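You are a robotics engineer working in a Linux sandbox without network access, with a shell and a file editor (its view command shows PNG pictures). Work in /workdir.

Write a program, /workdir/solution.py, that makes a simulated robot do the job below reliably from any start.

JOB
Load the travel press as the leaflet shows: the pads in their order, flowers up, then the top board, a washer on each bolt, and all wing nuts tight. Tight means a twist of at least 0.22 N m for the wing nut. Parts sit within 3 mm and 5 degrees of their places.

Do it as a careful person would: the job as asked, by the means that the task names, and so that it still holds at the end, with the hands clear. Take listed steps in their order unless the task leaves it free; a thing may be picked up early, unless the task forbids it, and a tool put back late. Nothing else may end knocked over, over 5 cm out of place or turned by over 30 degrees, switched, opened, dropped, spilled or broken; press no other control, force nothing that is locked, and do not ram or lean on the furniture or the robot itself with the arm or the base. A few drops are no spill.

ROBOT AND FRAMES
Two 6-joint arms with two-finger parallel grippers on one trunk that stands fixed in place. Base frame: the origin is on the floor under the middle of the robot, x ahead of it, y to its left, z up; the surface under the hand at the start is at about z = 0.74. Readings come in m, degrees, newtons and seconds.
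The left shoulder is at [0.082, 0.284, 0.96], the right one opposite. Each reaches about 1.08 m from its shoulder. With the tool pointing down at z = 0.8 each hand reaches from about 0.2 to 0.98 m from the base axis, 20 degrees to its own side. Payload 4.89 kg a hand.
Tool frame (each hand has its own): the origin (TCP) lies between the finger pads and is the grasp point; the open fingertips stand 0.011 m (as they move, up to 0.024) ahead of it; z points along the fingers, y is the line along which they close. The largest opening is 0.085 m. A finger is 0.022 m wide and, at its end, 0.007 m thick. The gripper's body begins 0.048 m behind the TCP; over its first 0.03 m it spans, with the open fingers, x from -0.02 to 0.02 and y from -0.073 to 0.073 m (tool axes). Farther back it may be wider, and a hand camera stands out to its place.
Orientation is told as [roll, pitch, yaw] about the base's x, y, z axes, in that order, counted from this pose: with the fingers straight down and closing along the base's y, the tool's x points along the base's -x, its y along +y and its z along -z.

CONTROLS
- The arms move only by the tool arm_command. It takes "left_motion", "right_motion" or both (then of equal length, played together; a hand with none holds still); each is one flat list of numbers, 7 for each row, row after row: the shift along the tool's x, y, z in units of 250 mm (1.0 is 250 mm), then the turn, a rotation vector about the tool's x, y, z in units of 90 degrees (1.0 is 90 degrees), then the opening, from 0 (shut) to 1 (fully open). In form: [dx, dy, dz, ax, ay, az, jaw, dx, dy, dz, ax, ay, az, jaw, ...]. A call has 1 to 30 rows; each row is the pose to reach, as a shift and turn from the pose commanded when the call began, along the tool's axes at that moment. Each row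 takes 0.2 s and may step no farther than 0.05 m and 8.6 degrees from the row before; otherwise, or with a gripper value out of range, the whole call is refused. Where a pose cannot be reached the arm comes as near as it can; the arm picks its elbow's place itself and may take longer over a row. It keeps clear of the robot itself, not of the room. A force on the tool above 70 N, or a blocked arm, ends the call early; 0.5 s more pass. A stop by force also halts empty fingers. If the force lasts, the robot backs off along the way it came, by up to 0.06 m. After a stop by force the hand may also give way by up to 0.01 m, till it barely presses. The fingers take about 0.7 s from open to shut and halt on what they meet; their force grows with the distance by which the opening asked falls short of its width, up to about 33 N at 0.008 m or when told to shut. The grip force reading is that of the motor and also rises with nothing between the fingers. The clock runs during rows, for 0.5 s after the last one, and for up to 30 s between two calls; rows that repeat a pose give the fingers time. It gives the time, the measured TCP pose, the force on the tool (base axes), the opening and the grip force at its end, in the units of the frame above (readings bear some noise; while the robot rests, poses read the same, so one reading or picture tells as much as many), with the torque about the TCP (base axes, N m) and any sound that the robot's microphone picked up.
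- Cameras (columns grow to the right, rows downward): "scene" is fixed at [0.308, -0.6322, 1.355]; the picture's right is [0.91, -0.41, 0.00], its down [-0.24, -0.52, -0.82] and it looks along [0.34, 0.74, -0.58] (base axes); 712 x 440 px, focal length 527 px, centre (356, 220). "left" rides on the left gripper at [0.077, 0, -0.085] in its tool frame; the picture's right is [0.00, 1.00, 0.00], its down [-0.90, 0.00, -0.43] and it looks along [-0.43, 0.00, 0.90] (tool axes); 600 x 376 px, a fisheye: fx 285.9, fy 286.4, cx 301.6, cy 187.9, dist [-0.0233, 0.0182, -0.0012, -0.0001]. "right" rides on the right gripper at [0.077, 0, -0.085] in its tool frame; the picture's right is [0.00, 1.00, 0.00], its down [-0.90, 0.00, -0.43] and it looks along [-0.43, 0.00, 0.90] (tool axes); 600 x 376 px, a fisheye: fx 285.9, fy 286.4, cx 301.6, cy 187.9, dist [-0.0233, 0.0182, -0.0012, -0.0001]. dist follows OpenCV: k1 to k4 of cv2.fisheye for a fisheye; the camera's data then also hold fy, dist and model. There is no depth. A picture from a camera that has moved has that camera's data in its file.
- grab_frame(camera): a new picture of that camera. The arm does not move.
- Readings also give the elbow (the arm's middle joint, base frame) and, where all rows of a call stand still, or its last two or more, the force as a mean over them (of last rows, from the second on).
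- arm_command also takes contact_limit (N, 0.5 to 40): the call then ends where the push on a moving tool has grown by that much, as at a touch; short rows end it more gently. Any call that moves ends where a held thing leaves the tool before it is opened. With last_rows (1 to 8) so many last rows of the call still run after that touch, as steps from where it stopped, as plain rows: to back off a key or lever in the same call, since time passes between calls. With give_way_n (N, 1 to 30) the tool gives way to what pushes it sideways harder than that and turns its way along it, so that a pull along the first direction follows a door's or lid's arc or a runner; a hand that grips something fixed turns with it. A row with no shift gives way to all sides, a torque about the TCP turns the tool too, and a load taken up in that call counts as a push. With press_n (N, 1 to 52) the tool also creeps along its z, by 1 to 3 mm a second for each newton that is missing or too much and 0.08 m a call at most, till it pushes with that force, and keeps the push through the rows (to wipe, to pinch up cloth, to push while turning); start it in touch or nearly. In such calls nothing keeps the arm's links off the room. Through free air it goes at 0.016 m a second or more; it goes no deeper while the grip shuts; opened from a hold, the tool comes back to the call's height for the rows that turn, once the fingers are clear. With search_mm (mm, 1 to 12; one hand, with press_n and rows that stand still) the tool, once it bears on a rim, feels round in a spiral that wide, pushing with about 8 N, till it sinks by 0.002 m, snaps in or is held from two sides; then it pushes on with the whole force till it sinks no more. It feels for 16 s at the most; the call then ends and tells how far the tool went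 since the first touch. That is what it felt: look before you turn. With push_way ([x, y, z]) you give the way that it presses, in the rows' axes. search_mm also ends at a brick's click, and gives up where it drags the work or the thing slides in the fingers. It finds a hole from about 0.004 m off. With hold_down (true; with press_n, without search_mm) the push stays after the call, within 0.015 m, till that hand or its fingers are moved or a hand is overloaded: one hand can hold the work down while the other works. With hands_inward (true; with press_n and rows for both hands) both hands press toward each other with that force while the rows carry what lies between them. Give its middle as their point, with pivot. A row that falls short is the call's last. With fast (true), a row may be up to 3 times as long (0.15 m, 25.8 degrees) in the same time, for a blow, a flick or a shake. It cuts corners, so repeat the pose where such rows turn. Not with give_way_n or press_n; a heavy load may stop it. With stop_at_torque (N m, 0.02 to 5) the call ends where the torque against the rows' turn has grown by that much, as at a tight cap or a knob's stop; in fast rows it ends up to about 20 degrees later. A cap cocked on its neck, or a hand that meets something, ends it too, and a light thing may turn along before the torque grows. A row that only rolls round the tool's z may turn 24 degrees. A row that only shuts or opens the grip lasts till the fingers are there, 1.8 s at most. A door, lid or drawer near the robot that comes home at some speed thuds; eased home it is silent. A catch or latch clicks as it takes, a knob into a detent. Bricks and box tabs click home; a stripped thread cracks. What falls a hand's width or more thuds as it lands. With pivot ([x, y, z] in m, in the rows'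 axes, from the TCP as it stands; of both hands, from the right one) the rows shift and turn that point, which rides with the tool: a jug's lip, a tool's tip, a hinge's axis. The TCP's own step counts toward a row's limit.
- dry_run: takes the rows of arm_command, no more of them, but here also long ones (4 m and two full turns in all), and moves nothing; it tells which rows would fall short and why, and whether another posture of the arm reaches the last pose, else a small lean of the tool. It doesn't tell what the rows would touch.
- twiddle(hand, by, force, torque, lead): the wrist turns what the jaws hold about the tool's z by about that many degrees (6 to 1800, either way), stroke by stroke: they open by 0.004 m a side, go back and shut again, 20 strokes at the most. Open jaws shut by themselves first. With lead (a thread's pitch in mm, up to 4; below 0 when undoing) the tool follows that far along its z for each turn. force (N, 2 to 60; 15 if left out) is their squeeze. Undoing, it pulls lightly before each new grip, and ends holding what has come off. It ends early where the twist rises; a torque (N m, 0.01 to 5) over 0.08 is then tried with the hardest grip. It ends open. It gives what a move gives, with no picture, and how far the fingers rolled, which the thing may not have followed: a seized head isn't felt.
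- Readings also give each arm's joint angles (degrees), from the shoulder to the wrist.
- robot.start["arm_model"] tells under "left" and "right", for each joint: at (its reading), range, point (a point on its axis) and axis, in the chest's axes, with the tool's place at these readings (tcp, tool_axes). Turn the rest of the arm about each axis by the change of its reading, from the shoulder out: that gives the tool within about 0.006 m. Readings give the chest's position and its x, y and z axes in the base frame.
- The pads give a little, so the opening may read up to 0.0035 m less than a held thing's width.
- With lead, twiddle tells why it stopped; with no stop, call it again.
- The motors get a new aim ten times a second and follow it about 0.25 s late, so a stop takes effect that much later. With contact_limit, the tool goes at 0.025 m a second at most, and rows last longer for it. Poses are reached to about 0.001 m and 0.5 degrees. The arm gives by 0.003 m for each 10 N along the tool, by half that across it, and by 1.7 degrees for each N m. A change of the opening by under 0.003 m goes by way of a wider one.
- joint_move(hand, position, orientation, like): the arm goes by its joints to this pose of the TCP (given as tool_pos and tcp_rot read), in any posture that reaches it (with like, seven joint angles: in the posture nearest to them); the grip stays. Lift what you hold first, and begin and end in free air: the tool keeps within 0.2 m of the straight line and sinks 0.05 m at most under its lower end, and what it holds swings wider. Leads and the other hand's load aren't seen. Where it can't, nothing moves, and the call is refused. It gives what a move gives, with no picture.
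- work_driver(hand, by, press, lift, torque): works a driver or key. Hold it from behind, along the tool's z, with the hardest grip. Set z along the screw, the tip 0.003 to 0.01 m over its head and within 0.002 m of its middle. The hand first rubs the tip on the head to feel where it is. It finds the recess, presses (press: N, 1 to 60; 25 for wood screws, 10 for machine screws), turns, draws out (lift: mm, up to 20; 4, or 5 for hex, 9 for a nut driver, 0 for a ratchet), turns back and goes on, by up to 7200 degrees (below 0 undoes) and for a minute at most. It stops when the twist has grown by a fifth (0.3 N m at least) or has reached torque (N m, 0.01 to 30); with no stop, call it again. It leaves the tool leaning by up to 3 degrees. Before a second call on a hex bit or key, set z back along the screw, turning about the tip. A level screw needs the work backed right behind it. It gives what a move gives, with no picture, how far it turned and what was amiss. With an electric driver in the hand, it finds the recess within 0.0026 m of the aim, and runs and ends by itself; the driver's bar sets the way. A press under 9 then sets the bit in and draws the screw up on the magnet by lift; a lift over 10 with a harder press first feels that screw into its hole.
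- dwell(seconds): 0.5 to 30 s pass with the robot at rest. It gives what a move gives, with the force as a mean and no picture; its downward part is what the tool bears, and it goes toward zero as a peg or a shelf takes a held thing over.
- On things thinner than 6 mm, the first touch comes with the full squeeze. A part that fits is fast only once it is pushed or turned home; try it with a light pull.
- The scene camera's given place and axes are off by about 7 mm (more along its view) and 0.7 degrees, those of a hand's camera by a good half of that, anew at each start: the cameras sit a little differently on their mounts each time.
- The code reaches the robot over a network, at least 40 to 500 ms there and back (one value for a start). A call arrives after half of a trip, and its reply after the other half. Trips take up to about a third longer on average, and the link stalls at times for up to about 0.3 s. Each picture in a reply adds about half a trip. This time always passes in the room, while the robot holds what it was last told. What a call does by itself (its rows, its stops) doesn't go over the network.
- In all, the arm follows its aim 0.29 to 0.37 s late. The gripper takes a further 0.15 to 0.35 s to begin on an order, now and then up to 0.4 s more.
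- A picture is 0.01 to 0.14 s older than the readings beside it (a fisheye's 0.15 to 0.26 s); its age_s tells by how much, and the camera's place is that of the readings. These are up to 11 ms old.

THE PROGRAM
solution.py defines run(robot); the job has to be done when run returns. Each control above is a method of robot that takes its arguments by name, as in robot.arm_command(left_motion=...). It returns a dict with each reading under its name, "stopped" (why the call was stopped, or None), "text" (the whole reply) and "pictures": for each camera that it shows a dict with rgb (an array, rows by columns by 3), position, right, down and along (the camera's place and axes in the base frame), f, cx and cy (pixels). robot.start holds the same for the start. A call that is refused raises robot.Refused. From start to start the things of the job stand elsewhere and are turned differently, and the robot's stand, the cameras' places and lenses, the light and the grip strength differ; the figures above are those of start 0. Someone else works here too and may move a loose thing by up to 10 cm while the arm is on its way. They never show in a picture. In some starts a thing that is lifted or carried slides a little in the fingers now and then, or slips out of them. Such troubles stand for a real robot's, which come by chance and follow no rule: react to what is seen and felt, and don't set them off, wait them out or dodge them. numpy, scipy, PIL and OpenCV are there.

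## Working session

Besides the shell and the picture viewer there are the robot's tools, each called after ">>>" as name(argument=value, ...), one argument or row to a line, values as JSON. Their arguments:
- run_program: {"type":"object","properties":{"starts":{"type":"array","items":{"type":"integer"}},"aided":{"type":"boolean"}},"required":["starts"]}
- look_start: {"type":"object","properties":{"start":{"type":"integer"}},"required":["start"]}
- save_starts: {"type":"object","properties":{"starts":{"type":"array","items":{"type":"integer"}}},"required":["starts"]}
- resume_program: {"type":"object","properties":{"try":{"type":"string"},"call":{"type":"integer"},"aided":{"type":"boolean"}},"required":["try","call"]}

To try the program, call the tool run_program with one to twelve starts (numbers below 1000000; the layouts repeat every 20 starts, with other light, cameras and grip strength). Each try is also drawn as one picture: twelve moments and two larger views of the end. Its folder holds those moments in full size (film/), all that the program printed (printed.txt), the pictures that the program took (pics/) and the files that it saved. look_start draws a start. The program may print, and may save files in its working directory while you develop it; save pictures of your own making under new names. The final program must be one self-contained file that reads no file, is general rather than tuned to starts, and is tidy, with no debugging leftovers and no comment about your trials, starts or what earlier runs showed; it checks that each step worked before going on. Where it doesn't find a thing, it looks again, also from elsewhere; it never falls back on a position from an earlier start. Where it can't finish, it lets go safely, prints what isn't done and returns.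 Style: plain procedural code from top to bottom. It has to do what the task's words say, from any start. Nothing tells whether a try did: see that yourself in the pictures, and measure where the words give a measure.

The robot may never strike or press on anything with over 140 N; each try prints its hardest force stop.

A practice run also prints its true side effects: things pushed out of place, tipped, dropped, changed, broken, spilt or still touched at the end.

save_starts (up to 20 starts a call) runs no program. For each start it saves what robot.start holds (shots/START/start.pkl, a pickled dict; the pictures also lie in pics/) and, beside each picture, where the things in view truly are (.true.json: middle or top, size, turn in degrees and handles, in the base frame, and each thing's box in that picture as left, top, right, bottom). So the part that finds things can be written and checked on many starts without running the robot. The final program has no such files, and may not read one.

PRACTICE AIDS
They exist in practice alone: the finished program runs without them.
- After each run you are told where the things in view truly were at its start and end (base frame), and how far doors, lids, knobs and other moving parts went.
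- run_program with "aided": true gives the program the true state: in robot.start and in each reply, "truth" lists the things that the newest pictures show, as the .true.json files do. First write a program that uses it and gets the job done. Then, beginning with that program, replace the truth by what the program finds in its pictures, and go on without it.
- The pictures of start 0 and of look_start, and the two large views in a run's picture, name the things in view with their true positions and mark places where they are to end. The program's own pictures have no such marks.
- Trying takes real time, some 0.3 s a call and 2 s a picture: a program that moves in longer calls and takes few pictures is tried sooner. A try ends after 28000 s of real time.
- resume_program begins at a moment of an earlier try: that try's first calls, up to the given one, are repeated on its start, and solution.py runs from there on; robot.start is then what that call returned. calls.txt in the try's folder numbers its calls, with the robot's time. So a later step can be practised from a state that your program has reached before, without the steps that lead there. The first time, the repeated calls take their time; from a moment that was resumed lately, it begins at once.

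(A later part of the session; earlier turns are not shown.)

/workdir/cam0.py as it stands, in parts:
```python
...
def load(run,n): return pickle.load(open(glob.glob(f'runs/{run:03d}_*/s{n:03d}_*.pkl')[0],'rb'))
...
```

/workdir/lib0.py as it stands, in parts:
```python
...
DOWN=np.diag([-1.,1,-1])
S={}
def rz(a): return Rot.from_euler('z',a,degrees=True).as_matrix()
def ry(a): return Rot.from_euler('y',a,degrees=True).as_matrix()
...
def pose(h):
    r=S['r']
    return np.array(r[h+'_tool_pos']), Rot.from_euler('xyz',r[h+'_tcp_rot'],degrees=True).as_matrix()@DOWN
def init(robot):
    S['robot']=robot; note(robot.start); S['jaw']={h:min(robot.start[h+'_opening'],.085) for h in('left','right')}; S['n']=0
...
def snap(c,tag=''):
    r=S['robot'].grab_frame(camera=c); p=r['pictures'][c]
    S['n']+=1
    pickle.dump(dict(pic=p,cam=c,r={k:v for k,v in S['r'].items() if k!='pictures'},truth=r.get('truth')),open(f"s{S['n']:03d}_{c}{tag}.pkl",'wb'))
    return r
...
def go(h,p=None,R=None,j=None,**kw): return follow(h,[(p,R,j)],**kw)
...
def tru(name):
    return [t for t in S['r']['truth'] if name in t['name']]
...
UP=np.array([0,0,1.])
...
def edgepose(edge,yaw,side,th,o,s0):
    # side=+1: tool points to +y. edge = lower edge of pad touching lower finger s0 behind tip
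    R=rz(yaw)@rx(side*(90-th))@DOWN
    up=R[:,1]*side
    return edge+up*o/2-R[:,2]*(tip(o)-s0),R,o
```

View /workdir/v/a.png

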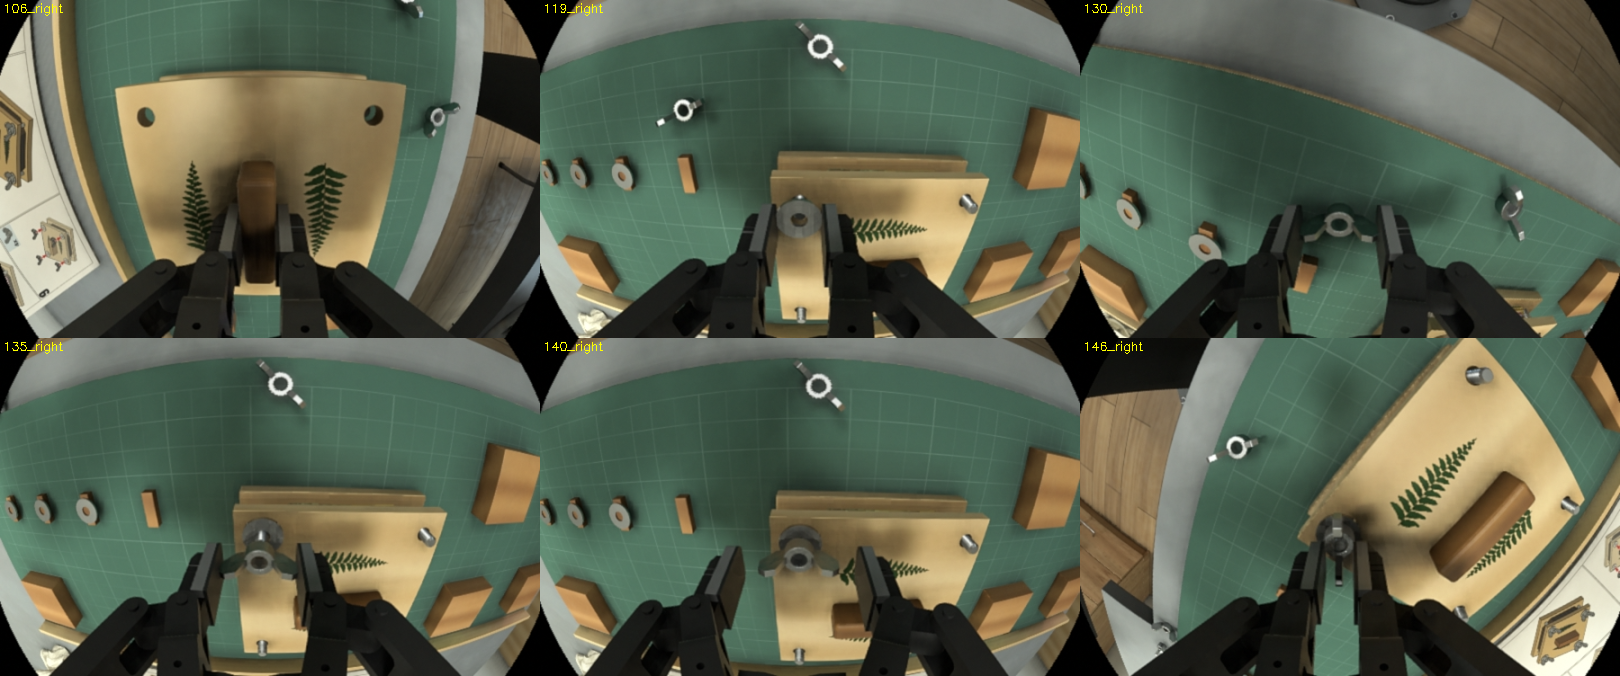

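```bash
cd /workdir; cp solution.py t_nut.py; cat lib0.py > solution.py; cat >> solution.py <<'E'
LOG=open('log.txt','w')
def print(*a):
    LOG.write(' '.join(str(x) for x in a)+'\n'); LOG.flush()
K={}
_note=note
def note(r):
    _note(r)
    ch=[]
    for t in r.get('truth',[]):
        if 'yaw' not in t: continue
        key=(t['name'],tuple(t['centre']),t['yaw'],t['tilt'])
        if key not in K:
            K[key]=1; ch.append(f"{t['name'][:6] if 'press' not in t['name'] else t['name'][13:]}{t['centre']},{t['yaw']:.0f},{t['tilt']}")
        S.setdefault('T',{})[t['name']]=t
    if 'time_s' in r:
        h=S.get('h','right')
        print(r['time_s'],S.get('st'),h[0],r[h+'_tool_pos'],r[h+'_tcp_rot'],r[h+'_force'],r[h+'_opening'],r[h+'_gripper_force'],'|',' '.join(ch))
    elif ch: print('   pic |',' '.join(ch))
    return r
_follow=follow
def follow(h,*a,**k):
    S['h']=h; return _follow(h,*a,**k)
def over(h,c,height,yaw,tag,lean=0):
    R=rz(yaw)@ry(lean)@DOWN
    q=np.array([c[0],c[1],c[2]+height])-R@np.array([.077,0,-.085]); p,_=pose(h)
    z=max(q[2],.86)
    follow(h,[([p[0],p[1],max(p[2],.86)],None,.085),([q[0],q[1],z],R,.085),(q,R,.085)],step=.048,turn=8.4,hold=2); note(snap(h,tag))
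def park(h): 
    p,_=pose(h); follow(h,[([p[0],p[1],max(p[2],.92)],None,None),([.5,.5 if h=='left' else -.45,1.0],DOWN,.085)],step=.048,turn=8.4,hold=0)
def pad(h,name,side,off,n,turn=0):
    w='left' if h=='right' else 'right'; S['st']=name
    park(w)
    name+=' blotting pad'
    t=S['T'][name]; over(h,np.array(t['centre'])+[-.04,0,0],.22,50*side,'_pad',-20 if turn else 0)
    t=S['T'][name]; c=np.array(t['centre']); yaw=t['yaw']+90+turn
    a=rz(yaw)@[0,side,0]; ex=rz(yaw)@[1,0,0]
    e=c-a*.062+ex*off-UP*.002
    s0=.016
    p,R,o=edgepose(e-UP*.002-a*.018,yaw,side,45,.03,s0)
    follow(h,[(p+UP*.08,R,o),(p+UP*.03,R,o),(p+UP*.01,R,o),(p,R,o)]); note(snap(h,'_pre')); go(h,p+a*.018,step=.006,hold=0)
    piv=e+a*.097; way=[]
    for u in np.linspace(0,1,7):
        al=20*u; th=45-23*u; d=np.radians(th-al)
        o=s0*np.tan(d)+.004/np.cos(d)
        ee=piv+.097*(-a*np.cos(np.radians(al))+UP*np.sin(np.radians(al)))
        way.append(edgepose(ee,yaw,side,th,o,s0))
    follow(h,way+[(None,None,0)],hold=0)
    p,R=pose(h); go(h,p+UP*.06,step=.015,hold=0)
    t=S['T']['travel press base']; b=t['centre']; yaw=t['yaw']+90+turn
    a=rz(yaw)@[0,side,0]; ex=rz(yaw)@[1,0,0]; z=.764+.004*n
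    far=np.array([b[0],b[1],z])+a*.062+ex*off
    def at(al,th,o,d=0): return edgepose(far+d+.124*(-a*np.cos(np.radians(al))+UP*np.sin(np.radians(al))),yaw,side,th,o,s0)
    p,R,o=at(25,25,.004,-a*.005)
    go(h,p+UP*.055,R,step=.03)
    over(w,np.array(b)+[0,.03*side,0],.25,-60*side,'_held')
    go(h,p+UP*.002,R,step=.008,hold=0); go(h,p+UP*.001+a*.004,hold=0)
    way=[]
    for u in np.linspace(0,1,7):
        al=25-18*u; th=25+20*u; d=np.radians(th-al)
        way.append(at(al,th,.008+s0*np.tan(d)+.004/np.cos(d)))
    follow(h,way)
    p,R=pose(h); go(h,p-a*.02,step=.004,hold=0)
    go(h,p-a*.06+UP*.1,hold=0); note(snap(w,'_laid'))
def run(robot):
    init(robot); note(robot.start)
    t=S['T']['travel press work board']; b=np.array(t['centre']); b[2]=.749; Y=t['yaw']+90; B=rz(Y)
    S['st']='cal'
    for h,w in (('left','right'),('right','left')):
        park(w)
        over(h,b+B@[-.08,.22 if h=='left' else -.22,0],.36,Y,'_survey',15)
        for y,l,ht,o in ((-70,0,.2,-.04),(0,20,.17,0),(0,-5,.28,-.05),(70,0,.2,-.04)): over(h,b+rz(y)@[o,0,0.015],ht,y,'_cal',l)
    pad('right','green',1,.01,0);pad('left','yellow',-1,0,1);pad('left','pink',-1,0,2);pad('right','blue',1,-.004,3);pad('right','white',1,0,4,-90 if Y>20 else 0)
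    h='right';S['st']='top'; park('left')
    over(h,np.array(S['T']['travel press top']['centre'])+B@[0,-.04,0],.2,Y+90,'_top')
    t=S['T']['travel press top']; c=np.array(t['centre']); c[2]=.7857; R=rz(t['yaw']+180)@DOWN
    follow(h,[(c+UP*.05,R,.04),(c,R,.04)],step=.025,hold=2); go(h,j=0); go(h,c+UP*.075,step=.02)
    t=S['T']['travel press base']; c=np.array(t['centre']); c[2]=.7857; R=rz(t['yaw']+180)@DOWN
    go(h,c+UP*.063,R,hold=2); note(snap(h,'_topheld'))
    go(h,c+UP*.033,step=.002,contact_limit=4)
    if pose(h)[0][2]>.83: go(h,hold=3,press_n=6,search_mm=4)
    go(h,j=.04); go(h,c+UP*.09)
    def bolt(i):
        t=S['T']['travel press base']; c=np.array(t['centre']); c[2]=.805
        return c+rz(t['yaw']+90)@[[.054,.054,0],[-.054,.054,0],[.054,-.054,0],[-.054,-.054,0]][i]
    over(h,b+B@[-.04,0,.045],.2,Y,'_topon')
    for i in range(4):
        S['st']='washer%d'%i
        over(h,bolt(i),.13,Y+(60 if i==0 else 0)*-1,'_bolt')
        c=b+B@[-.054,-.14-.066*i,.01]; over(h,c-B@[.04,0,0],.16,Y,'_washer')
        c=np.array(min(tru('washer'),key=lambda t:np.linalg.norm(t['centre']-c))['centre']); c[2]=.78
        follow(h,[(c+UP*.04,B@DOWN,.036),(c,None,None)],step=.02,hold=2); go(h,j=0); go(h,c+UP*.07,step=.02)
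        q=bolt(i); follow(h,[(q+UP*.045,None,0),(q+UP*.027,None,0)],hold=2); note(snap(h,'_wheld'))
        go(h,q+UP*.013,step=.0015,contact_limit=3)
        if pose(h)[0][2]>.825: go(h,hold=3,press_n=4,search_mm=3)
        go(h,j=.036); go(h,q+UP*.06,hold=0)
    over(h,b+B@[-.04,0,.045],.2,Y,'_washon')
    N=[]
    S['st']='search'
    for y in (0,-.2,-.4):
        over(h,b+B@[-.1,y,0],.3,Y,'_search',8)
        N+=[np.array(t['centre']) for t in tru('wing') if all(np.linalg.norm(n-t['centre'])>.005 for n in N)]
    for i,c in enumerate(N[:4]):
        S['st']='nut%d'%i
        over(h,c,.17,0,'_nuttop')
        t=min(tru('wing'),key=lambda t:np.linalg.norm(t['centre']-c)); c=np.array(t['centre']); y=(t['yaw']+180)%180-90
        go(h,c+UP*.07,rz(y)@DOWN,.06,hold=2); note(snap(h,'_nutpre'))
        if t['tilt']>10:
            over(h,c+[0,.06,0],.15,-70,'_nutside');continue
        t=min(tru('wing'),key=lambda t:np.linalg.norm(t['centre']-c)); c=np.array(t['centre']); y=(t['yaw']+180)%180-90
        go(h,c+UP*.05,rz(y)@DOWN,.048); go(h,c+UP*.021,step=.005,contact_limit=8,hold=2); go(h,j=0); go(h,[c[0],c[1],.86],step=.025)
        q=bolt(i); follow(h,[(q+UP*.055,DOWN,0),(q+UP*.035,None,0)],hold=2); note(snap(h,'_nheld'))
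        go(h,q+UP*.027,step=.001,contact_limit=3); go(h,None,rz(-120)@DOWN,turn=20)
        go(h,j=.05); go(h,q+UP*.07,hold=0)
    over(h,b+B@[-.04,0,.045],.2,Y,'_nutson')
E
```

```text
(no output)
```

>>> run_program(
  starts=[0,3,5,9,12,13,15,18],
  aided=true,
)

```text
start 0: the program ran to its end; ended at 504 s after 238 calls; force stops 0; side effects: none; picture: runs/007_start0/film.png
truly, at the start (base frame, m): green blotting pad middle [0.727, 0.3, 0.775], turned -87.0 degrees; yellow blotting pad middle [0.57, 0.455, 0.775], turned -94.0 degrees; pink blotting pad middle [0.727, 0.455, 0.775], turned -88.0 degrees; blue blotting pad middle [0.57, 0.3, 0.775], turned -92.0 degrees; white blotting pad middle [0.727, -0.215, 0.775], turned -86.0 degrees; travel press top middle [0.72, -0.055, 0.765], turned -90.0 degrees; washer middle [0.598, -0.02, 0.758], turned -90.0 degrees; washer middle [0.598, -0.086, 0.758], turned -90.0 degrees; washer middle [0.598, -0.152, 0.758], turned -90.0 degrees; washer middle [0.598, -0.218, 0.758], turned -90.0 degrees; wing nut middle [0.519, 0.16, 0.759], turned 35.0 degrees; wing nut middle [0.667, -0.298, 0.759], turned 136.0 degrees; wing nut middle [0.483, -0.082, 0.75], turned -114.0 degrees; wing nut middle [0.503, 0.031, 0.759], turned -100.0 degrees; travel press work board middle [0.652, 0.12, 0.756], turned -90.0 degrees; travel press base middle [0.652, 0.12, 0.777], turned -90.0 degrees
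truly, at the end (base frame, m): green blotting pad middle [0.65, 0.123, 0.766], turned -85.0 degrees; yellow blotting pad middle [0.65, 0.122, 0.77], turned -85.0 degrees; pink blotting pad middle [0.65, 0.12, 0.774], turned -85.0 degrees; white blotting pad middle [0.65, 0.123, 0.781], turned -86.0 degrees; travel press top middle [0.651, 0.122, 0.799], turned -85.0 degrees; washer middle [0.699, 0.14, 0.794], turned -117.0 degrees; washer middle [0.593, 0.171, 0.794], turned -90.0 degrees; washer middle [0.708, 0.072, 0.794], turned -90.0 degrees; washer middle [0.601, 0.064, 0.794], turned -89.0 degrees; wing nut middle [0.7, 0.179, 0.813], turned -30.0 degrees; wing nut middle [0.592, 0.171, 0.813], turned -30.0 degrees; wing nut middle [0.708, 0.072, 0.813], turned 150.0 degrees; wing nut middle [0.6, 0.063, 0.813], turned 150.0 degrees; travel press base middle [0.65, 0.121, 0.777], turned -86.0 degrees; travel press work board middle [0.652, 0.12, 0.756], turned -90.0 degrees; travel press leaflet middle [0.968, 0.043, 0.873], turned -80.0 degrees

start 3: the program ran to its end; ended at 512 s after 238 calls; force stops 0; side effects: none; picture: runs/007_start3/film.png
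truly, at the start (base frame, m): green blotting pad middle [0.677, 0.2, 0.775], turned -87.0 degrees; yellow blotting pad middle [0.52, 0.355, 0.775], turned -94.0 degrees; pink blotting pad middle [0.677, 0.355, 0.775], turned -88.0 degrees; blue blotting pad middle [0.52, 0.2, 0.775], turned -92.0 degrees; white blotting pad middle [0.677, -0.315, 0.775], turned -86.0 degrees; travel press top middle [0.67, -0.155, 0.765], turned -90.0 degrees; washer middle [0.548, -0.12, 0.758], turned -90.0 degrees; washer middle [0.548, -0.186, 0.758], turned -90.0 degrees; washer middle [0.548, -0.252, 0.758], turned -90.0 degrees; washer middle [0.548, -0.318, 0.758], turned -90.0 degrees; wing nut middle [0.617, -0.248, 0.759], turned -176.0 degrees; wing nut middle [0.478, -0.32, 0.759], turned -113.0 degrees; wing nut middle [0.542, -0.072, 0.759], turned 0.0 degrees; wing nut middle [0.477, -0.073, 0.759], turned -120.0 degrees; travel press base middle [0.602, 0.02, 0.777], turned -90.0 degrees; travel press work board middle [0.602, 0.02, 0.756], turned -90.0 degrees
truly, at the end (base frame, m): green blotting pad middle [0.604, 0.034, 0.766], turned -90.0 degrees; yellow blotting pad middle [0.604, 0.034, 0.77], turned -91.0 degrees; pink blotting pad middle [0.604, 0.033, 0.774], turned -88.0 degrees; blue blotting pad middle [0.604, 0.032, 0.778], turned -89.0 degrees; white blotting pad middle [0.605, 0.032, 0.781], turned -90.0 degrees; travel press top middle [0.604, 0.031, 0.799], turned -92.0 degrees; washer middle [0.659, 0.084, 0.794], turned -82.0 degrees; washer middle [0.545, 0.068, 0.794], turned 63.0 degrees; washer middle [0.548, -0.248, 0.758], turned -90.0 degrees; washer middle [0.549, -0.021, 0.794], turned -88.0 degrees; wing nut middle [0.659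, 0.084, 0.813], turned 150.0 degrees; wing nut middle [0.551, 0.087, 0.813], turned 151.0 degrees; wing nut middle [0.656, -0.024, 0.813], turned -31.0 degrees; wing nut middle [0.548, -0.021, 0.813], turned 150.0 degrees; travel press base middle [0.603, 0.032, 0.777], turned -92.0 degrees; travel press work board middle [0.602, 0.024, 0.756], turned -90.0 degrees

start 5: the program ran to its end; ended at 456 s after 237 calls; force stops 0; side effects: none; picture: runs/007_start5/film.png
truly, at the start (base frame, m): green blotting pad middle [0.577, 0.2, 0.775], turned -87.0 degrees; yellow blotting pad middle [0.42, 0.355, 0.775], turned -94.0 degrees; pink blotting pad middle [0.577, 0.355, 0.775], turned -88.0 degrees; blue blotting pad middle [0.42, 0.2, 0.775], turned -92.0 degrees; white blotting pad middle [0.577, -0.315, 0.775], turned -86.0 degrees; travel press top middle [0.57, -0.155, 0.765], turned -90.0 degrees; washer middle [0.448, -0.12, 0.758], turned -90.0 degrees; washer middle [0.448, -0.186, 0.758], turned -90.0 degrees; washer middle [0.448, -0.252, 0.758], turned -90.0 degrees; washer middle [0.448, -0.318, 0.758], turned -90.0 degrees; wing nut middle [0.4, -0.399, 0.759], turned 20.0 degrees; wing nut middle [0.372, -0.259, 0.759], turned -103.0 degrees; wing nut middle [0.619, -0.417, 0.75], turned 164.0 degrees; wing nut middle [0.312, 0.01, 0.75], turned -97.0 degrees; travel press work board middle [0.502, 0.02, 0.756], turned -90.0 degrees; travel press base middle [0.502, 0.02, 0.777], turned -90.0 degrees
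truly, at the end (base frame, m): pink blotting pad middle [0.498, 0.029, 0.774], turned -89.0 degrees; white blotting pad middle [0.499, 0.03, 0.781], turned -89.0 degrees; travel press top middle [0.5, 0.03, 0.799], turned -89.0 degrees; washer middle [0.553, 0.085, 0.794], turned -92.0 degrees; washer middle [0.443, 0.064, 0.794], turned 109.0 degrees; washer middle [0.555, -0.023, 0.794], turned -111.0 degrees; washer middle [0.45, -0.003, 0.794], turned -115.0 degrees; wing nut middle [0.553, 0.085, 0.813], turned -30.0 degrees; wing nut middle [0.445, 0.082, 0.813], turned 150.0 degrees; wing nut middle [0.555, -0.023, 0.813], turned -30.0 degrees; wing nut middle [0.447, -0.026, 0.813], turned 150.0 degrees; travel press base middle [0.5, 0.029, 0.777], turned -89.0 degrees; travel press work board middle [0.502, 0.029, 0.756], turned -90.0 degrees; travel press leaflet middle [0.803, -0.031, 0.873], turned -92.0 degrees

start 9: the program ran to its end; ended at 471 s after 230 calls; force stops 0; side effects: none; picture: runs/007_start9/film.png
truly, at the start (base frame, m): green blotting pad middle [0.627, 0.3, 0.775], turned -87.0 degrees; yellow blotting pad middle [0.47, 0.455, 0.775], turned -94.0 degrees; pink blotting pad middle [0.627, 0.455, 0.775], turned -88.0 degrees; blue blotting pad middle [0.47, 0.3, 0.775], turned -92.0 degrees; white blotting pad middle [0.627, -0.215, 0.775], turned -86.0 degrees; travel press top middle [0.62, -0.055, 0.765], turned -90.0 degrees; washer middle [0.498, -0.02, 0.758], turned -90.0 degrees; washer middle [0.498, -0.086, 0.758], turned -90.0 degrees; washer middle [0.498, -0.152, 0.758], turned -90.0 degrees; washer middle [0.498, -0.218, 0.758], turned -90.0 degrees; wing nut middle [0.441, 0.207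, 0.759], turned -72.0 degrees; wing nut middle [0.639, -0.319, 0.747], turned -39.0 degrees; wing nut middle [0.442, -0.189, 0.759], turned -49.0 degrees; wing nut middle [0.443, -0.316, 0.75], turned 3.0 degrees; flower t-shirt middle [0.894, -0.359, 0.772], its own corners (two of the hem, then the upper outer ends) [[0.973, -0.355, 0.741], [0.901, -0.363, 0.741], [0.845, -0.261, 0.741], [0.949, -0.436, 0.741]], the middle of its top edge [0.81, -0.336, 0.745], 21% lying open; travel press work board middle [0.552, 0.12, 0.756], turned -90.0 degrees
truly, at the end (base frame, m): white blotting pad middle [0.553, 0.121, 0.781], turned -89.0 degrees; travel press top middle [0.553, 0.12, 0.799], turned -88.0 degrees; washer middle [0.605, 0.176, 0.794], turned -80.0 degrees; washer middle [0.497, 0.172, 0.794], turned -81.0 degrees; washer middle [0.609, 0.067, 0.794], turned -94.0 degrees; washer middle [0.498, -0.223, 0.758], turned -88.0 degrees; wing nut middle [0.593, 0.15, 0.8], turned 155.0 degrees; wing nut middle [0.639, -0.319, 0.747], turned -39.0 degrees; wing nut middle [0.608, 0.067, 0.813], turned 150.0 degrees; wing nut middle [0.501, 0.063, 0.813], turned -30.0 degrees; travel press base middle [0.553, 0.119, 0.777], turned -88.0 degrees; travel press work board middle [0.552, 0.12, 0.756], turned -90.0 degrees; travel press leaflet middle [0.833, 0.025, 0.873], turned -89.0 degrees

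start 12: the program ran to its end; ended at 439 s after 230 calls; force stops 1, the hardest at 70 N; side effects: none; picture: runs/007_start12/film.png
truly, at the start (base frame, m): green blotting pad middle [0.577, 0.3, 0.775], turned -87.0 degrees; yellow blotting pad middle [0.42, 0.455, 0.775], turned -94.0 degrees; pink blotting pad middle [0.577, 0.455, 0.775], turned -88.0 degrees; blue blotting pad middle [0.42, 0.3, 0.775], turned -92.0 degrees; white blotting pad middle [0.577, -0.215, 0.775], turned -86.0 degrees; travel press top middle [0.57, -0.055, 0.765], turned -90.0 degrees; washer middle [0.448, -0.02, 0.758], turned -90.0 degrees; washer middle [0.448, -0.086, 0.758], turned -90.0 degrees; washer middle [0.448, -0.152, 0.758], turned -90.0 degrees; washer middle [0.448, -0.218, 0.758], turned -90.0 degrees; wing nut middle [0.344, 0.022, 0.759], turned 158.0 degrees; wing nut middle [0.343, 0.107, 0.759], turned -109.0 degrees; wing nut middle [0.534, -0.325, 0.747], turned -3.0 degrees; wing nut middle [0.502, -0.238, 0.759], turned -110.0 degrees; travel press work board middle [0.502, 0.12, 0.756], turned -90.0 degrees; travel press base middle [0.502, 0.12, 0.777], turned -90.0 degrees
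truly, at the end (base frame, m): pink blotting pad middle [0.51, 0.141, 0.774], turned -106.0 degrees; white blotting pad middle [0.51, 0.14, 0.781], turned -108.0 degrees; travel press top middle [0.509, 0.14, 0.799], turned -105.0 degrees; washer middle [0.575, 0.178, 0.794], turned -94.0 degrees; washer middle [0.45, -0.086, 0.758], turned -89.0 degrees; washer middle [0.546, 0.074, 0.794], turned -90.0 degrees; washer middle [0.442, 0.103, 0.794], turned -94.0 degrees; wing nut middle [0.575, 0.179, 0.813], turned -29.0 degrees; wing nut middle [0.471, 0.208, 0.813], turned 151.0 degrees; wing nut middle [0.534, -0.325, 0.747], turned -3.0 degrees; wing nut middle [0.442, 0.104, 0.813], turned 150.0 degrees; travel press base middle [0.508, 0.141, 0.777], turned -106.0 degrees; travel press work board middle [0.502, 0.121, 0.756], turned -90.0 degrees; travel press leaflet middle [0.801, 0.046, 0.873], turned -93.0 degrees

start 13: the program ran to its end; ended at 546 s after 235 calls; force stops 0; side effects: none; picture: runs/007_start13/film.png
truly, at the start (base frame, m): green blotting pad middle [0.62, 0.267, 0.775], turned -42.0 degrees; yellow blotting pad middle [0.4, 0.265, 0.775], turned -49.0 degrees; pink blotting pad middle [0.511, 0.376, 0.775], turned -43.0 degrees; blue blotting pad middle [0.509, 0.156, 0.775], turned -47.0 degrees; white blotting pad middle [0.984, -0.098, 0.775], turned -41.0 degrees; travel press top middle [0.866, 0.011, 0.765], turned -45.0 degrees; washer middle [0.755, -0.051, 0.758], turned -45.0 degrees; washer middle [0.802, -0.098, 0.758], turned -45.0 degrees; washer middle [0.849, -0.144, 0.758], turned -45.0 degrees; washer middle [0.895, -0.191, 0.758], turned -45.0 degrees; wing nut middle [0.895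, -0.303, 0.759], turned -52.0 degrees; wing nut middle [1.012, -0.212, 0.75], turned 45.0 degrees; wing nut middle [0.74, -0.213, 0.747], turned -71.0 degrees; wing nut middle [0.931, -0.228, 0.759], turned 144.0 degrees; travel press leaflet middle [0.83, 0.385, 0.873], turned -37.0 degrees; travel press work board middle [0.694, 0.086, 0.756], turned -45.0 degrees
truly, at the end (base frame, m): green blotting pad middle [0.658, 0.133, 0.79], turned -43.0 degrees; yellow blotting pad middle [0.384, 0.284, 0.775], turned -49.0 degrees; pink blotting pad middle [0.664, 0.116, 0.789], turned -34.0 degrees; blue blotting pad middle [0.667, 0.104, 0.789], turned -44.0 degrees; white blotting pad middle [0.683, 0.081, 0.808], turned -38.0 degrees; travel press top middle [0.843, 0.029, 0.765], turned -53.0 degrees; washer middle [0.66, 0.178, 0.815], turned -164.0 degrees; washer middle [0.545, 0.067, 0.76], turned -129.0 degrees; washer middle [0.774, 0.096, 0.75], turned -123.0 degrees; washer middle [0.678, 0.025, 0.81], turned -56.0 degrees; wing nut middle [0.663, 0.184, 0.826], turned 150.0 degrees; wing nut middle [1.012, -0.212, 0.75], turned 45.0 degrees; wing nut middle [0.74, -0.213, 0.747], turned -71.0 degrees; wing nut middle [0.671, 0.031, 0.821], turned -30.0 degrees; travel press base middle [0.666, 0.109, 0.777], turned -43.0 degrees; travel press work board middle [0.678, 0.105, 0.756], turned -45.0 degrees

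start 15: the program crashed; ended at 0 s after 0 calls; force stops 0; side effects: none; picture: runs/007_start15/film.png
truly, at the start (base frame, m): green blotting pad middle [0.577, 0.3, 0.775], turned -87.0 degrees; yellow blotting pad middle [0.42, 0.455, 0.775], turned -94.0 degrees; pink blotting pad middle [0.577, 0.455, 0.775], turned -88.0 degrees; blue blotting pad middle [0.42, 0.3, 0.775], turned -92.0 degrees; white blotting pad middle [0.577, -0.215, 0.775], turned -86.0 degrees; travel press top middle [0.57, -0.055, 0.765], turned -90.0 degrees; washer middle [0.448, -0.02, 0.758], turned -90.0 degrees; washer middle [0.448, -0.086, 0.758], turned -90.0 degrees; washer middle [0.448, -0.152, 0.758], turned -90.0 degrees; washer middle [0.448, -0.218, 0.758], turned -90.0 degrees; wing nut middle [0.332, -0.117, 0.75], turned 106.0 degrees; wing nut middle [0.311, 0.158, 0.75], turned 111.0 degrees; wing nut middle [0.677, -0.009, 0.75], turned 80.0 degrees; wing nut middle [0.382, 0.04, 0.759], turned 22.0 degrees; travel press base middle [0.502, 0.12, 0.777], turned -90.0 degrees; travel press leaflet middle [0.812, 0.258, 0.873], turned -91.0 degrees
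truly, at the end (base frame, m): green blotting pad middle [0.577, 0.3, 0.775], turned -87.0 degrees; yellow blotting pad middle [0.42, 0.455, 0.775], turned -94.0 degrees; pink blotting pad middle [0.577, 0.455, 0.775], turned -88.0 degrees; blue blotting pad middle [0.42, 0.3, 0.775], turned -92.0 degrees; white blotting pad middle [0.577, -0.215, 0.775], turned -86.0 degrees; travel press top middle [0.57, -0.055, 0.765], turned -90.0 degrees; washer middle [0.448, -0.02, 0.758], turned -90.0 degrees; washer middle [0.448, -0.086, 0.758], turned -90.0 degrees; washer middle [0.448, -0.152, 0.758], turned -90.0 degrees; washer middle [0.448, -0.218, 0.758], turned -90.0 degrees; wing nut middle [0.332, -0.117, 0.75], turned 106.0 degrees; wing nut middle [0.311, 0.158, 0.75], turned 111.0 degrees; wing nut middle [0.677, -0.009, 0.75], turned 80.0 degrees; wing nut middle [0.382, 0.04, 0.759], turned 22.0 degrees; travel press base middle [0.502, 0.12, 0.777], turned -90.0 degrees; travel press leaflet middle [0.812, 0.258, 0.873], turned -91.0 degrees
Traceback (most recent call last):
  File "solution.py", line 139, in run
    t=S['T']['travel press work board']; b=np.array(t['centre']); b[2]=.749; Y=t['yaw']+90; B=rz(Y)
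      ~~~~~~^^^^^^^^^^^^^^^^^^^^^^^^^^^
KeyError: 'travel press work board'

start 18: the program ran to its end; ended at 508 s after 230 calls; force stops 0; side effects: none; picture: runs/007_start18/film.png
truly, at the start (base frame, m): green blotting pad middle [0.577, 0.15, 0.775], turned -87.0 degrees; yellow blotting pad middle [0.42, 0.305, 0.775], turned -94.0 degrees; pink blotting pad middle [0.577, 0.305, 0.775], turned -88.0 degrees; blue blotting pad middle [0.42, 0.15, 0.775], turned -92.0 degrees; white blotting pad middle [0.577, -0.365, 0.775], turned -86.0 degrees; travel press top middle [0.57, -0.205, 0.765], turned -90.0 degrees; washer middle [0.448, -0.17, 0.758], turned -90.0 degrees; washer middle [0.448, -0.236, 0.758], turned -90.0 degrees; washer middle [0.448, -0.302, 0.758], turned -90.0 degrees; washer middle [0.448, -0.368, 0.758], turned -90.0 degrees; wing nut middle [0.309, -0.343, 0.75], turned 76.0 degrees; wing nut middle [0.399, 0.005, 0.759], turned 136.0 degrees; wing nut middle [0.325, -0.149, 0.75], turned -8.0 degrees; wing nut middle [0.5, -0.463, 0.752], turned -81.0 degrees; travel press leaflet middle [0.781, 0.006, 0.873], turned -90.0 degrees; travel press work board middle [0.502, -0.03, 0.756], turned -90.0 degrees
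truly, at the end (base frame, m): green blotting pad middle [0.525, 0.03, 0.766], turned -80.0 degrees; white blotting pad middle [0.526, 0.03, 0.781], turned -80.0 degrees; travel press top middle [0.526, 0.031, 0.799], turned -79.0 degrees; washer middle [0.448, -0.166, 0.758], turned -89.0 degrees; washer middle [0.448, -0.24, 0.758], turned -90.0 degrees; washer middle [0.448, -0.305, 0.758], turned -100.0 degrees; washer middle [0.448, -0.37, 0.758], turned -90.0 degrees; wing nut middle [0.309, -0.343, 0.75], turned 76.0 degrees; wing nut middle [0.463, 0.075, 0.813], turned -31.0 degrees; wing nut middle [0.589, -0.012, 0.813], turned 149.0 degrees; wing nut middle [0.5, -0.463, 0.752], turned -81.0 degrees; travel press base middle [0.526, 0.031, 0.777], turned -79.0 degrees; travel press work board middle [0.502, -0.029, 0.756], turned -90.0 degrees; travel press leaflet middle [0.781, 0.006, 0.873], turned -90.0 degrees
```

```bash
cd /workdir; cp solution.py t_survey.py; for s in 0 3 5 9 12 13 18; do echo == $s; grep -A1 '>>' runs/007_start$s/log.txt | grep -v '^--' | paste - - | grep -v 'changed by as much' | sed 's/|.*//' | cut -c1-260 | head -7; done
```

```text
== 0
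  >> right hand out of reach, approached as far as the arm can: row 3 (row 3: joint 3 at its end (1 is at the shoulder); short by 0.005 m and 0.0 degrees)	47.1 green r [0.7414, 0.2234, 0.7845] [45.0, 0.2, 3.1] [-1.2, 0.5, 0.1] 0.0299 0.1 
  >> right hand out of reach, approached as far as the arm can: row 5 (row 5: joint 3 at its end (1 is at the shoulder); short by 0.034 m and 1.0 degrees)	159.0 blue r [0.5627, 0.223, 0.7866] [44.8, 0.2, -2.2] [0.6, 0.3, 0.2] 0.0299 0.0 
  >> the right tool went since the first touch: [-0.0001, 0.0008, -0.0209]	  >> stopped in row 4 (right hand): it sank and bears again, or is held from two sides; the commanded pose is now the measured one
286.5 washer0 r [0.7056, 0.1763, 0.8314] [-0.2, 0.2, -0.4] [-0.7, -0.3, -0.6] 0.0 27.2 
  >> stopped in row 4 (right hand): the held thing left the tool; the commanded pose is now the measured one	288.3 washer0 r [0.7056, 0.1763, 0.8314] [-0.2, 0.2, -0.4] [-0.4, -0.1, 0.8] 0.0361 0.1 
  >> the right tool went since the first touch: [-0.0045, -0.004, -0.0003]	327.0 washer1 r [0.5922, 0.1706, 0.8171] [-0.2, -0.4, -0.8] [0.7, 0.2, 0.1] 0.0367 0.0 
  >> the right tool went since the first touch: [0.0031, 0.0011, -0.0097]	  >> stopped in row 4 (right hand): it sank and bears again, or is held from two sides; the commanded pose is now the measured one
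== 3
  >> right hand out of reach, approached as far as the arm can: row 6 (row 6: joint 3 at its end (1 is at the shoulder); short by 0.02 m and 2.0 degrees)	46.9 green r [0.6872, 0.1272, 0.7853] [44.9, 0.1, 2.8] [-0.5, 0.4, 0.7] 0.0296 0.0 
  >> stopped in row 7 (left hand): the held thing left the tool; the commanded pose is now the measured one	89.7 yellow l [0.5229, 0.4172, 0.865] [-61.9, -0.3, -4.0] [0.0, -0.7, -0.2] 0.004 24.9 
  >> stopped in row 7 (right hand): the held thing left the tool; the commanded pose is now the measured one	201.6 white r [0.6786, -0.3757, 0.8631] [62.3, 0.2, 3.8] [0.4, -0.4, -0.5] 0.0042 30.0 
  >> the right tool went since the first touch: [-0.0023, 0.0006, 0.0]	261.0 top r [0.6003, 0.0224, 0.8202] [-0.1, 0.0, 90.6] [0.5, 0.5, 0.4] 0.0406 0.1 
  >> the right tool went since the first touch: [0.0008, 0.0011, -0.01]	  >> stopped in row 4 (right hand): it sank and bears again, or is held from two sides; the commanded pose is now the measured one
322.2 washer1 r [0.548, 0.078, 0.829] [-0.4, 0.3, 0.1] [-0.3, 0.6, 0.7] 0.0019 27.9 
  >> stopped in row 4 (right hand): it sank and bears again, or is held from two sides; the commanded pose is now the measured one	324.1 washer1 r [0.548, 0.078, 0.829] [-0.4, 0.3, 0.1] [0.2, -0.1, -1.0] 0.0359 0.0 
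== 5
  >> the right tool went since the first touch: [-0.0015, -0.0055, -0.0095]	  >> stopped in row 4 (right hand): it sank and bears again, or is held from two sides; the commanded pose is now the measured one
304.5 washer2 r [0.5568, -0.0281, 0.8177] [0.2, 0.0, -0.1] [-0.4, -0.3, 0.9] 0.0219 24.5 
  >> stopped in row 4 (right hand): it sank and bears again, or is held from two sides; the commanded pose is now the measured one	306.0 washer2 r [0.5568, -0.028, 0.8177] [0.2, 0.0, -0.1] [-0.9, 0.5, -0.8] 0.0365 0.1 
  >> the right tool went since the first touch: [0.0024, 0.0018, -0.0002]	342.2 washer3 r [0.4468, -0.0174, 0.8303] [-0.1, 0.2, -0.9] [0.0, 0.2, 0.3] 0.0358 0.1 
== 9
  >> right hand out of reach, approached as far as the arm can: row 5 (row 5: joint 3 at its end (1 is at the shoulder); short by 0.024 m and 2.0 degrees)	45.1 green r [0.6389, 0.2243, 0.7877] [44.8, -0.2, 3.3] [0.0, 0.2, -0.1] 0.0305 0.1 
  >> the right forearm leant on something, up to 31 N	168.0 blue r [0.4634, 0.2393, 0.8697] [68.2, -0.1, -2.4] [1.1, 0.2, -0.1] 0.004 7.1 
  >> the right forearm leant on something, up to 31 N	170.4 blue r [0.5462, 0.057, 0.8914] [65.1, -0.1, 0.1] [0.0, -0.5, -0.5] 0.004 7.5 
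  >> the right tool went since the first touch: [-0.0016, 0.0014, -0.021]	  >> stopped in row 4 (right hand): it sank and bears again, or is held from two sides; the commanded pose is now the measured one
275.4 washer0 r [0.6043, 0.1745, 0.8171] [-0.3, 0.4, 0.0] [0.2, 0.0, 2.5] 0.0241 25.1 
  >> stopped in row 4 (right hand): it sank and bears again, or is held from two sides; the commanded pose is now the measured one	277.0 washer0 r [0.6045, 0.1744, 0.8161] [-0.3, 0.4, 0.0] [-0.9, -0.3, 0.9] 0.0368 0.2 
  >> the right tool went since the first touch: [-0.0039, 0.0002, -0.01]	  >> stopped in row 4 (right hand): it sank and bears again, or is held from two sides; the commanded pose is now the measured one
== 12
  >> right hand out of reach, approached as far as the arm can: row 6 (row 6: joint 3 at its end (1 is at the shoulder); short by 0.035 m and 3.0 degrees)	43.2 green r [0.5893, 0.2242, 0.7858] [45.0, -0.3, 3.2] [-0.5, -0.3, 0.7] 0.0301 0.0 
  >> the right forearm leant on something, up to 44 N	  >> hardest press of base, trunk or arm so far: 33 N
161.6 blue r [0.416, 0.2395, 0.8707] [68.1, 0.1, -1.7] [0.2, -0.3, -0.3] 0.0038 5.0 
  >> hardest press of base, trunk or arm so far: 33 N	164.0 blue r [0.4948, 0.0558, 0.8881] [65.0, 0.0, -1.0] [0.3, -0.2, -0.3] 0.0038 4.3 
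  >> hardest press of base, trunk or arm so far: 33 N	167.3 blue l [0.5428, 0.0768, 0.9453] [-0.1, 0.0, -60.2] [0.3, 1.4, 0.4] 0.0853 0.1 
  >> hardest press of base, trunk or arm so far: 33 N	169.6 blue r [0.5016, 0.0557, 0.8374] [65.0, -0.1, -1.0] [-0.1, -0.4, -0.5] 0.0038 4.2 
  >> hardest press of base, trunk or arm so far: 33 N	170.5 blue r [0.499, 0.0594, 0.8338] [65.0, -0.1, -1.0] [-0.7, -1.1, 0.8] 0.0038 4.5 
== 13
  >> right hand out of reach, approached as far as the arm can: row 12 (row 12: joint 3 at its end (1 is at the shoulder); short by 0.026 m and 2.0 degrees)	33.8 cal r [0.708, 0.0512, 0.8792] [0.0, 0.0, -69.9] [0.0, 0.1, -0.5] 0.0853 0.0 
  >> right hand out of reach, approached as far as the arm can: row 1 (row 1: joint 3 at its end (1 is at the shoulder); short by 0.023 m and 0.0 degrees)	42.5 cal r [0.7354, 0.0852, 0.849] [0.4, 19.5, -0.1] [0.7, -0.1, -0.1] 0.0853 0.1 
  >> right hand out of reach, approached as far as the arm can: row 1 (row 1: joint 3 at its end (1 is at the shoulder); short by 0.01 m and 0.0 degrees)	44.3 green l [0.4998, 0.5006, 1.0001] [0.2, 0.1, -0.2] [0.3, 0.6, 0.0] 0.0852 0.0 
  >> right hand out of reach, approached as far as the arm can: row 2 (row 2: joint 3 at its end (1 is at the shoulder); short by 0.011 m and 2.0 degrees)	50.2 green r [0.6821, 0.2236, 0.786] [45.3, -0.1, 47.9] [-1.5, 0.9, -0.4] 0.0305 0.2 
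  >> right hand out of reach, approached as far as the arm can: row 4 (row 4: joint 3 at its end (1 is at the shoulder); short by 0.005 m and 4.0 degrees)	58.1 green r [0.669, 0.2295, 0.8543] [52.2, -0.2, 47.7] [0.2, -0.5, -0.3] 0.0041 23.5 
  >> right hand out of reach, approached as far as the arm can: row 5 (row 5: joint 3 at its end (1 is at the shoulder); short by 0.01 m and 1.0 degrees)	64.1 green l [0.7458, 0.0632, 0.9487] [1.9, -0.3, -57.9] [47.1, 35.8, 2.0] 0.0856 0.8 
  >> right hand out of reach, approached as far as the arm can: row 10 (row 10: joint 3 at its end (1 is at the shoulder); short by 0.006 m and 1.0 degrees)	69.3 green r [0.7416, 0.0511, 0.822] [64.5, -2.9, 42.9] [0.6, 1.6, 4.7] 0.0082 31.0 
== 18
  >> the right tool went since the first touch: [0.0, -0.0018, -0.0212]	  >> stopped in row 4 (right hand): it sank and bears again, or is held from two sides; the commanded pose is now the measured one
251.6 top r [0.5033, -0.0304, 0.8188] [0.1, 0.0, 90.5] [1.0, 0.6, 0.1] 0.0404 0.0 
273.9 washer0 r [0.5562, 0.0261, 0.8313] [0.0, 0.0, 0.2] [0.0, -0.3, 0.3] 0.0002 22.6 
315.4 washer1 r [0.4597, 0.0729, 0.8285] [0.0, -0.1, 0.2] [-0.6, -1.3, 5.0] 0.0 22.8 
317.6 washer1 r [0.4597, 0.0729, 0.8286] [0.0, 0.0, 0.2] [-0.3, 0.2, 0.9] 0.0357 0.0 
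355.0 washer2 r [0.5876, -0.0124, 0.8284] [0.0, -0.1, 0.1] [0.4, 0.1, 2.7] 0.0002 20.1 
356.9 washer2 r [0.5869, -0.0125, 0.8266] [0.0, -0.1, 0.1] [-0.4, 0.3, 0.5] 0.0361 0.1 
```

```bash
cd /workdir; for s in 3 5 12 13 18; do echo == $s; tail -n +2 runs/007_start$s/log.txt | grep 'work board\|base\[' | grep -v 'washer[0-9]\|nut[0-9]' | sed 's/|.*base/| base/; s/, /,/g' | cut -c1-200 | head -4; done
```

```text
== 3
180.5 blue r [0.5982,-0.0389,0.805] [44.9,0.2,0.0] [-0.8,0.4,1.9] 0.026 0.1 | base[0.602,0.021,0.777],-90,0
258.2 top r [0.6003,0.0225,0.8198] [-0.1,-0.1,90.5] [-0.9,3.0,4.3] 0.0161 34.2 | base[0.599,0.023,0.777],-90,0
== 5
201.4 white r [0.5021,-0.0418,0.8403] [65.1,0.1,-0.1] [0.6,0.8,-0.7] 0.0042 21.7 | base[0.502,0.022,0.777],-90,0
202.3 white r [0.5022,-0.0398,0.8387] [65.2,0.0,0.0] [-0.3,-3.4,1.7] 0.0042 20.9 | base[0.502,0.023,0.777],-90,0
228.2 top r [0.5026,0.0213,0.8199] [0.0,-0.2,89.8] [0.5,0.6,1.2] 0.0159 24.4 | base[0.502,0.024,0.777],-90,0
== 12
137.0 pink l [0.5033,0.1782,0.8312] [-64.9,0.1,-0.2] [-1.4,2.4,0.4] 0.0039 4.2 | base[0.504,0.119,0.777],-91,0
139.3 pink l [0.501,0.176,0.8011] [-45.1,-0.1,0.0] [-1.3,0.9,2.8] 0.026 0.1 | base[0.504,0.118,0.777],-91,0
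236.7 top r [0.5041,0.1163,0.8214] [-0.3,-0.9,88.1] [-1.0,0.6,1.3] 0.016 26.7 | base[0.504,0.117,0.777],-91,0
== 13
5.1 cal l [0.5211,0.2234,1.0088] [0.1,14.9,45.1] [-0.4,1.2,-0.9] 0.0852 0.1 | base[0.694,0.086,0.777],-45,0
154.6 pink l [0.6425,0.139,0.8148] [-47.2,-1.5,44.8] [9.2,-9.2,27.6] 0.0296 10.3 | base[0.685,0.097,0.777],-46,0
156.1 pink l [0.6289,0.1553,0.8483] [-45.2,0.1,45.3] [-0.3,0.6,0.1] 0.0243 0.0 | base[0.68,0.101,0.777],-47,0
291.5 top r [0.7243,0.0788,0.8362] [18.5,20.7,-142.9] [0.6,0.1,0.0] 0.0397 0.0 | base[0.672,0.104,0.777],-45,0 work board[0.682,0.1,0.756],-45,0
== 18
3.9 cal l [0.4744,0.1899,1.0058] [0.0,15.0,0.1] [0.3,-0.7,0.7] 0.0853 0.1 | base[0.502,-0.03,0.777],-90,0
67.5 green r [0.512,-0.0869,0.7939] [45.0,0.3,0.3] [0.7,-1.1,3.4] 0.0261 0.1 | base[0.502,-0.029,0.777],-90,0
106.2 yellow l [0.502,0.0287,0.7984] [-45.0,0.0,0.1] [-0.2,0.6,-0.2] 0.0258 0.0 | base[0.501,-0.031,0.777],-90,0
141.7 pink l [0.5014,0.0275,0.8032] [-45.0,0.1,-0.3] [0.5,0.4,0.7] 0.026 0.0 | base[0.502,-0.032,0.777],-90,0
```

```bash
cd /workdir; f(){ sed 's/, /,/g; s/0\.\([0-9]\{3\}\)/.\1/g' | cut -c1-170; }; grep -B3 -A2 'held thing left' runs/007_start3/log.txt | head -6| f; echo; grep washer0 runs/007_start18/log.txt | f; echo;  for s in 3 5 12 18; do echo == $s; tail -n +2 runs/007_start$s/log.txt | grep -B1 'work board' | sed 's/|.*work board/| wb/' | f | head -4; done; echo 9; grep 'nut0' runs/007_start9/log.txt | f
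```

```text
84.1 yellow l [.5225,.4288,.7843] [-44.9,0.0,-3.9] [-0.1,0.0,-0.4] .0303 0.0 | 
85.9 yellow l [.5239,.4108,.787] [-44.9,0.0,-3.9] [0.4,0.0,0.5] .0303 0.1 | 
88.0 yellow l [.5236,.4168,.8055] [-62.4,-0.1,-4.0] [-0.9,-1.2,0.3] .0071 6.2 | yellow[.519,.351,.784],-95,15
  >> stopped in row 7 (left hand): the held thing left the tool; the commanded pose is now the measured one
89.7 yellow l [.5229,.4172,.865] [-61.9,-0.3,-4.0] [0.0,-0.7,-0.2] .004 24.9 | yellow[.518,.356,.832],-95,28
93.2 yellow l [.6014,.0815,.8819] [-65.2,0.1,-0.3] [-0.2,0.2,0.0] .004 25.1 | yellow[.601,.018,.853],-91,25

261.5 washer0 r [.5952,-.0417,.8504] [-0.2,0.0,-59.9] [0.0,0.8,0.5] .0855 0.1 | 
265.1 washer0 r [.4855,-.1687,.8341] [0.0,0.0,-0.3] [-0.8,0.3,0.5] .0855 0.1 | 
268.1 washer0 r [.4478,-.1704,.7808] [0.0,0.0,0.2] [0.7,0.1,-0.3] .0356 0.1 | 
269.9 washer0 r [.4479,-.1703,.7829] [0.0,-0.1,0.2] [0.0,-0.9,5.6] .0002 17.7 | washer[.448,-.166,.758],-89,0
271.2 washer0 r [.4471,-.1704,.793] [0.0,-0.1,0.2] [-0.5,1.0,0.4] .0002 22.6 | 
273.9 washer0 r [.5562,.0261,.8313] [0.0,0.0,0.2] [0.0,-0.3,0.3] .0002 22.6 | green [.525,.034,.766],-79,0 yellow[.526,.033,0.77],-80,0 pink b[.526,.033,.774],-80,0 blue 
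277.2 washer0 r [.5561,.0253,.8191] [0.0,-0.1,0.2] [-0.3,0.2,-0.4] .0002 22.4 | 
279.1 washer0 r [.556,.0253,.8191] [0.0,0.0,0.2] [0.4,-0.1,0.5] .0362 0.0 | 
280.4 washer0 r [.5562,.0256,.8653] [0.0,-0.1,0.2] [0.3,-0.3,0.0] .0362 0.0 | 

== 3
305.3 washer1 r [.5484,-.1851,.7809] [-0.1,0.1,0.1] [0.6,-0.3,0.0] .0365 0.1 | 
307.1 washer1 r [.5488,-.1876,.7841] [-0.6,0.0,0.0] [-1.4,-8.2,7.0] .0019 28.1 | wb[.602,.024,.756],-90,0
== 5
265.2 washer1 r [.4499,-.187,.7846] [-0.7,-0.2,-0.1] [-0.4,-5.0,11.3] .0062 24.1 | washer[.449,-.191,0.76],-91,61
266.9 washer1 r [.4476,-.1852,.8462] [-0.1,-0.1,-0.1] [-0.6,-0.5,-0.4] .002 19.0 | wb[.502,.024,.756],-90,0
--
316.9 washer3 r [.4488,-.3144,.7848] [-0.7,-0.1,-0.1] [-1.1,-3.2,10.6] .0065 23.9 | white [.502,.029,.781],-91,0 washer[.447,.077,.804],179,90 washer[.448,-.319,.759],-89
== 12
  >> stopped in row 3 (right hand): the held thing left the tool; the commanded pose is now the measured one
276.9 washer1 r [.4489,.0599,.828] [-0.8,-0.1,-0.1] [-0.7,-0.6,0.2] 0.0 20.4 | wb[.502,.121,.756],-90,0
== 18
  >> stopped in row 3 (right hand): the held thing left the tool; the commanded pose is now the measured one
273.9 washer0 r [.5562,.0261,.8313] [0.0,0.0,0.2] [0.0,-0.3,0.3] .0002 22.6 | wb[.502,-.029,.756],-90,0
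9
377.7 nut0 r [.5149,.2088,.8425] [0.3,0.3,0.2] [-0.1,0.2,-0.3] .0853 0.1 | 
379.8 nut0 r [.4437,.2045,.8307] [-0.4,-0.1,17.9] [-0.1,-1.2,0.3] .0599 0.0 | 
381.8 nut0 r [.4406,.2071,.8077] [0.2,0.2,17.9] [0.2,0.1,-1.2] .048 0.0 | 
384.2 nut0 r [.4383,.2086,.7805] [0.2,0.2,17.9] [0.3,0.1,-0.6] .048 0.0 | 
386.4 nut0 r [.4383,.2085,.7808] [0.2,0.2,17.9] [0.1,0.0,-0.1] .0387 26.4 | wing n[0.44,.209,.759],-72,0
388.2 nut0 r [0.44,.2077,.8588] [0.2,0.2,17.9] [0.3,-0.8,1.1] .0387 25.8 | wing n[.442,.208,.837],-72,0
390.6 nut0 r [.6068,.1713,.8411] [0.2,-0.2,0.0] [0.6,0.0,0.0] .0387 26.1 | wing n[.609,.172,0.82],-90,1
393.1 nut0 r [.6053,.1732,.8364] [0.2,-0.2,0.0] [0.0,-0.8,0.2] .0387 25.6 | wing n[.608,.173,.815],-90,0
395.5 nut0 r [.6061,.1738,.8372] [-0.1,-0.3,-119.8] [-1.8,0.0,-0.1] .0387 25.9 | wing n[.605,.172,.816],150,0
397.1 nut0 r [.6061,.1738,.8371] [-0.1,-0.3,-120.2] [0.4,-0.2,0.3] 0.05 0.1 | wing n[.605,.171,.815],150,5
398.1 nut0 r [.6058,.176,.8748] [-0.1,-0.3,-120.2] [-0.5,0.4,-0.7] 0.05 0.0 | 
```

```bash
cd /workdir; cat > mt.py <<'E'
import sys,glob,pickle,cv2,numpy as np
# mt.py out scale runs(comma) tag:idx ...
out,sc=sys.argv[1],float(sys.argv[2]); rows=[]
for r in sys.argv[3].split(','):
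    row=[]
    for t in sys.argv[4:]:
        t,i=t.split(':'); f=sorted(glob.glob(f'runs/{r}/s*_{t}.pkl'))[int(i)]
        im=pickle.load(open(f,'rb'))['pic']['rgb'][...,::-1]
        im=cv2.resize(im,(int(600*sc),int(376*sc)),interpolation=cv2.INTER_AREA); cv2.putText(im,f[5:-4],(3,12),0,.4,(0,0,255),1); row.append(im)
    rows.append(np.hstack(row))
cv2.imwrite(out,np.vstack(rows))
E
python3 mt.py v/a.png .62 007_start0,007_start3,007_start9,007_start12,007_start18 left_survey:0 held:1 laid:4 search:2
```

```text
(no output)
```

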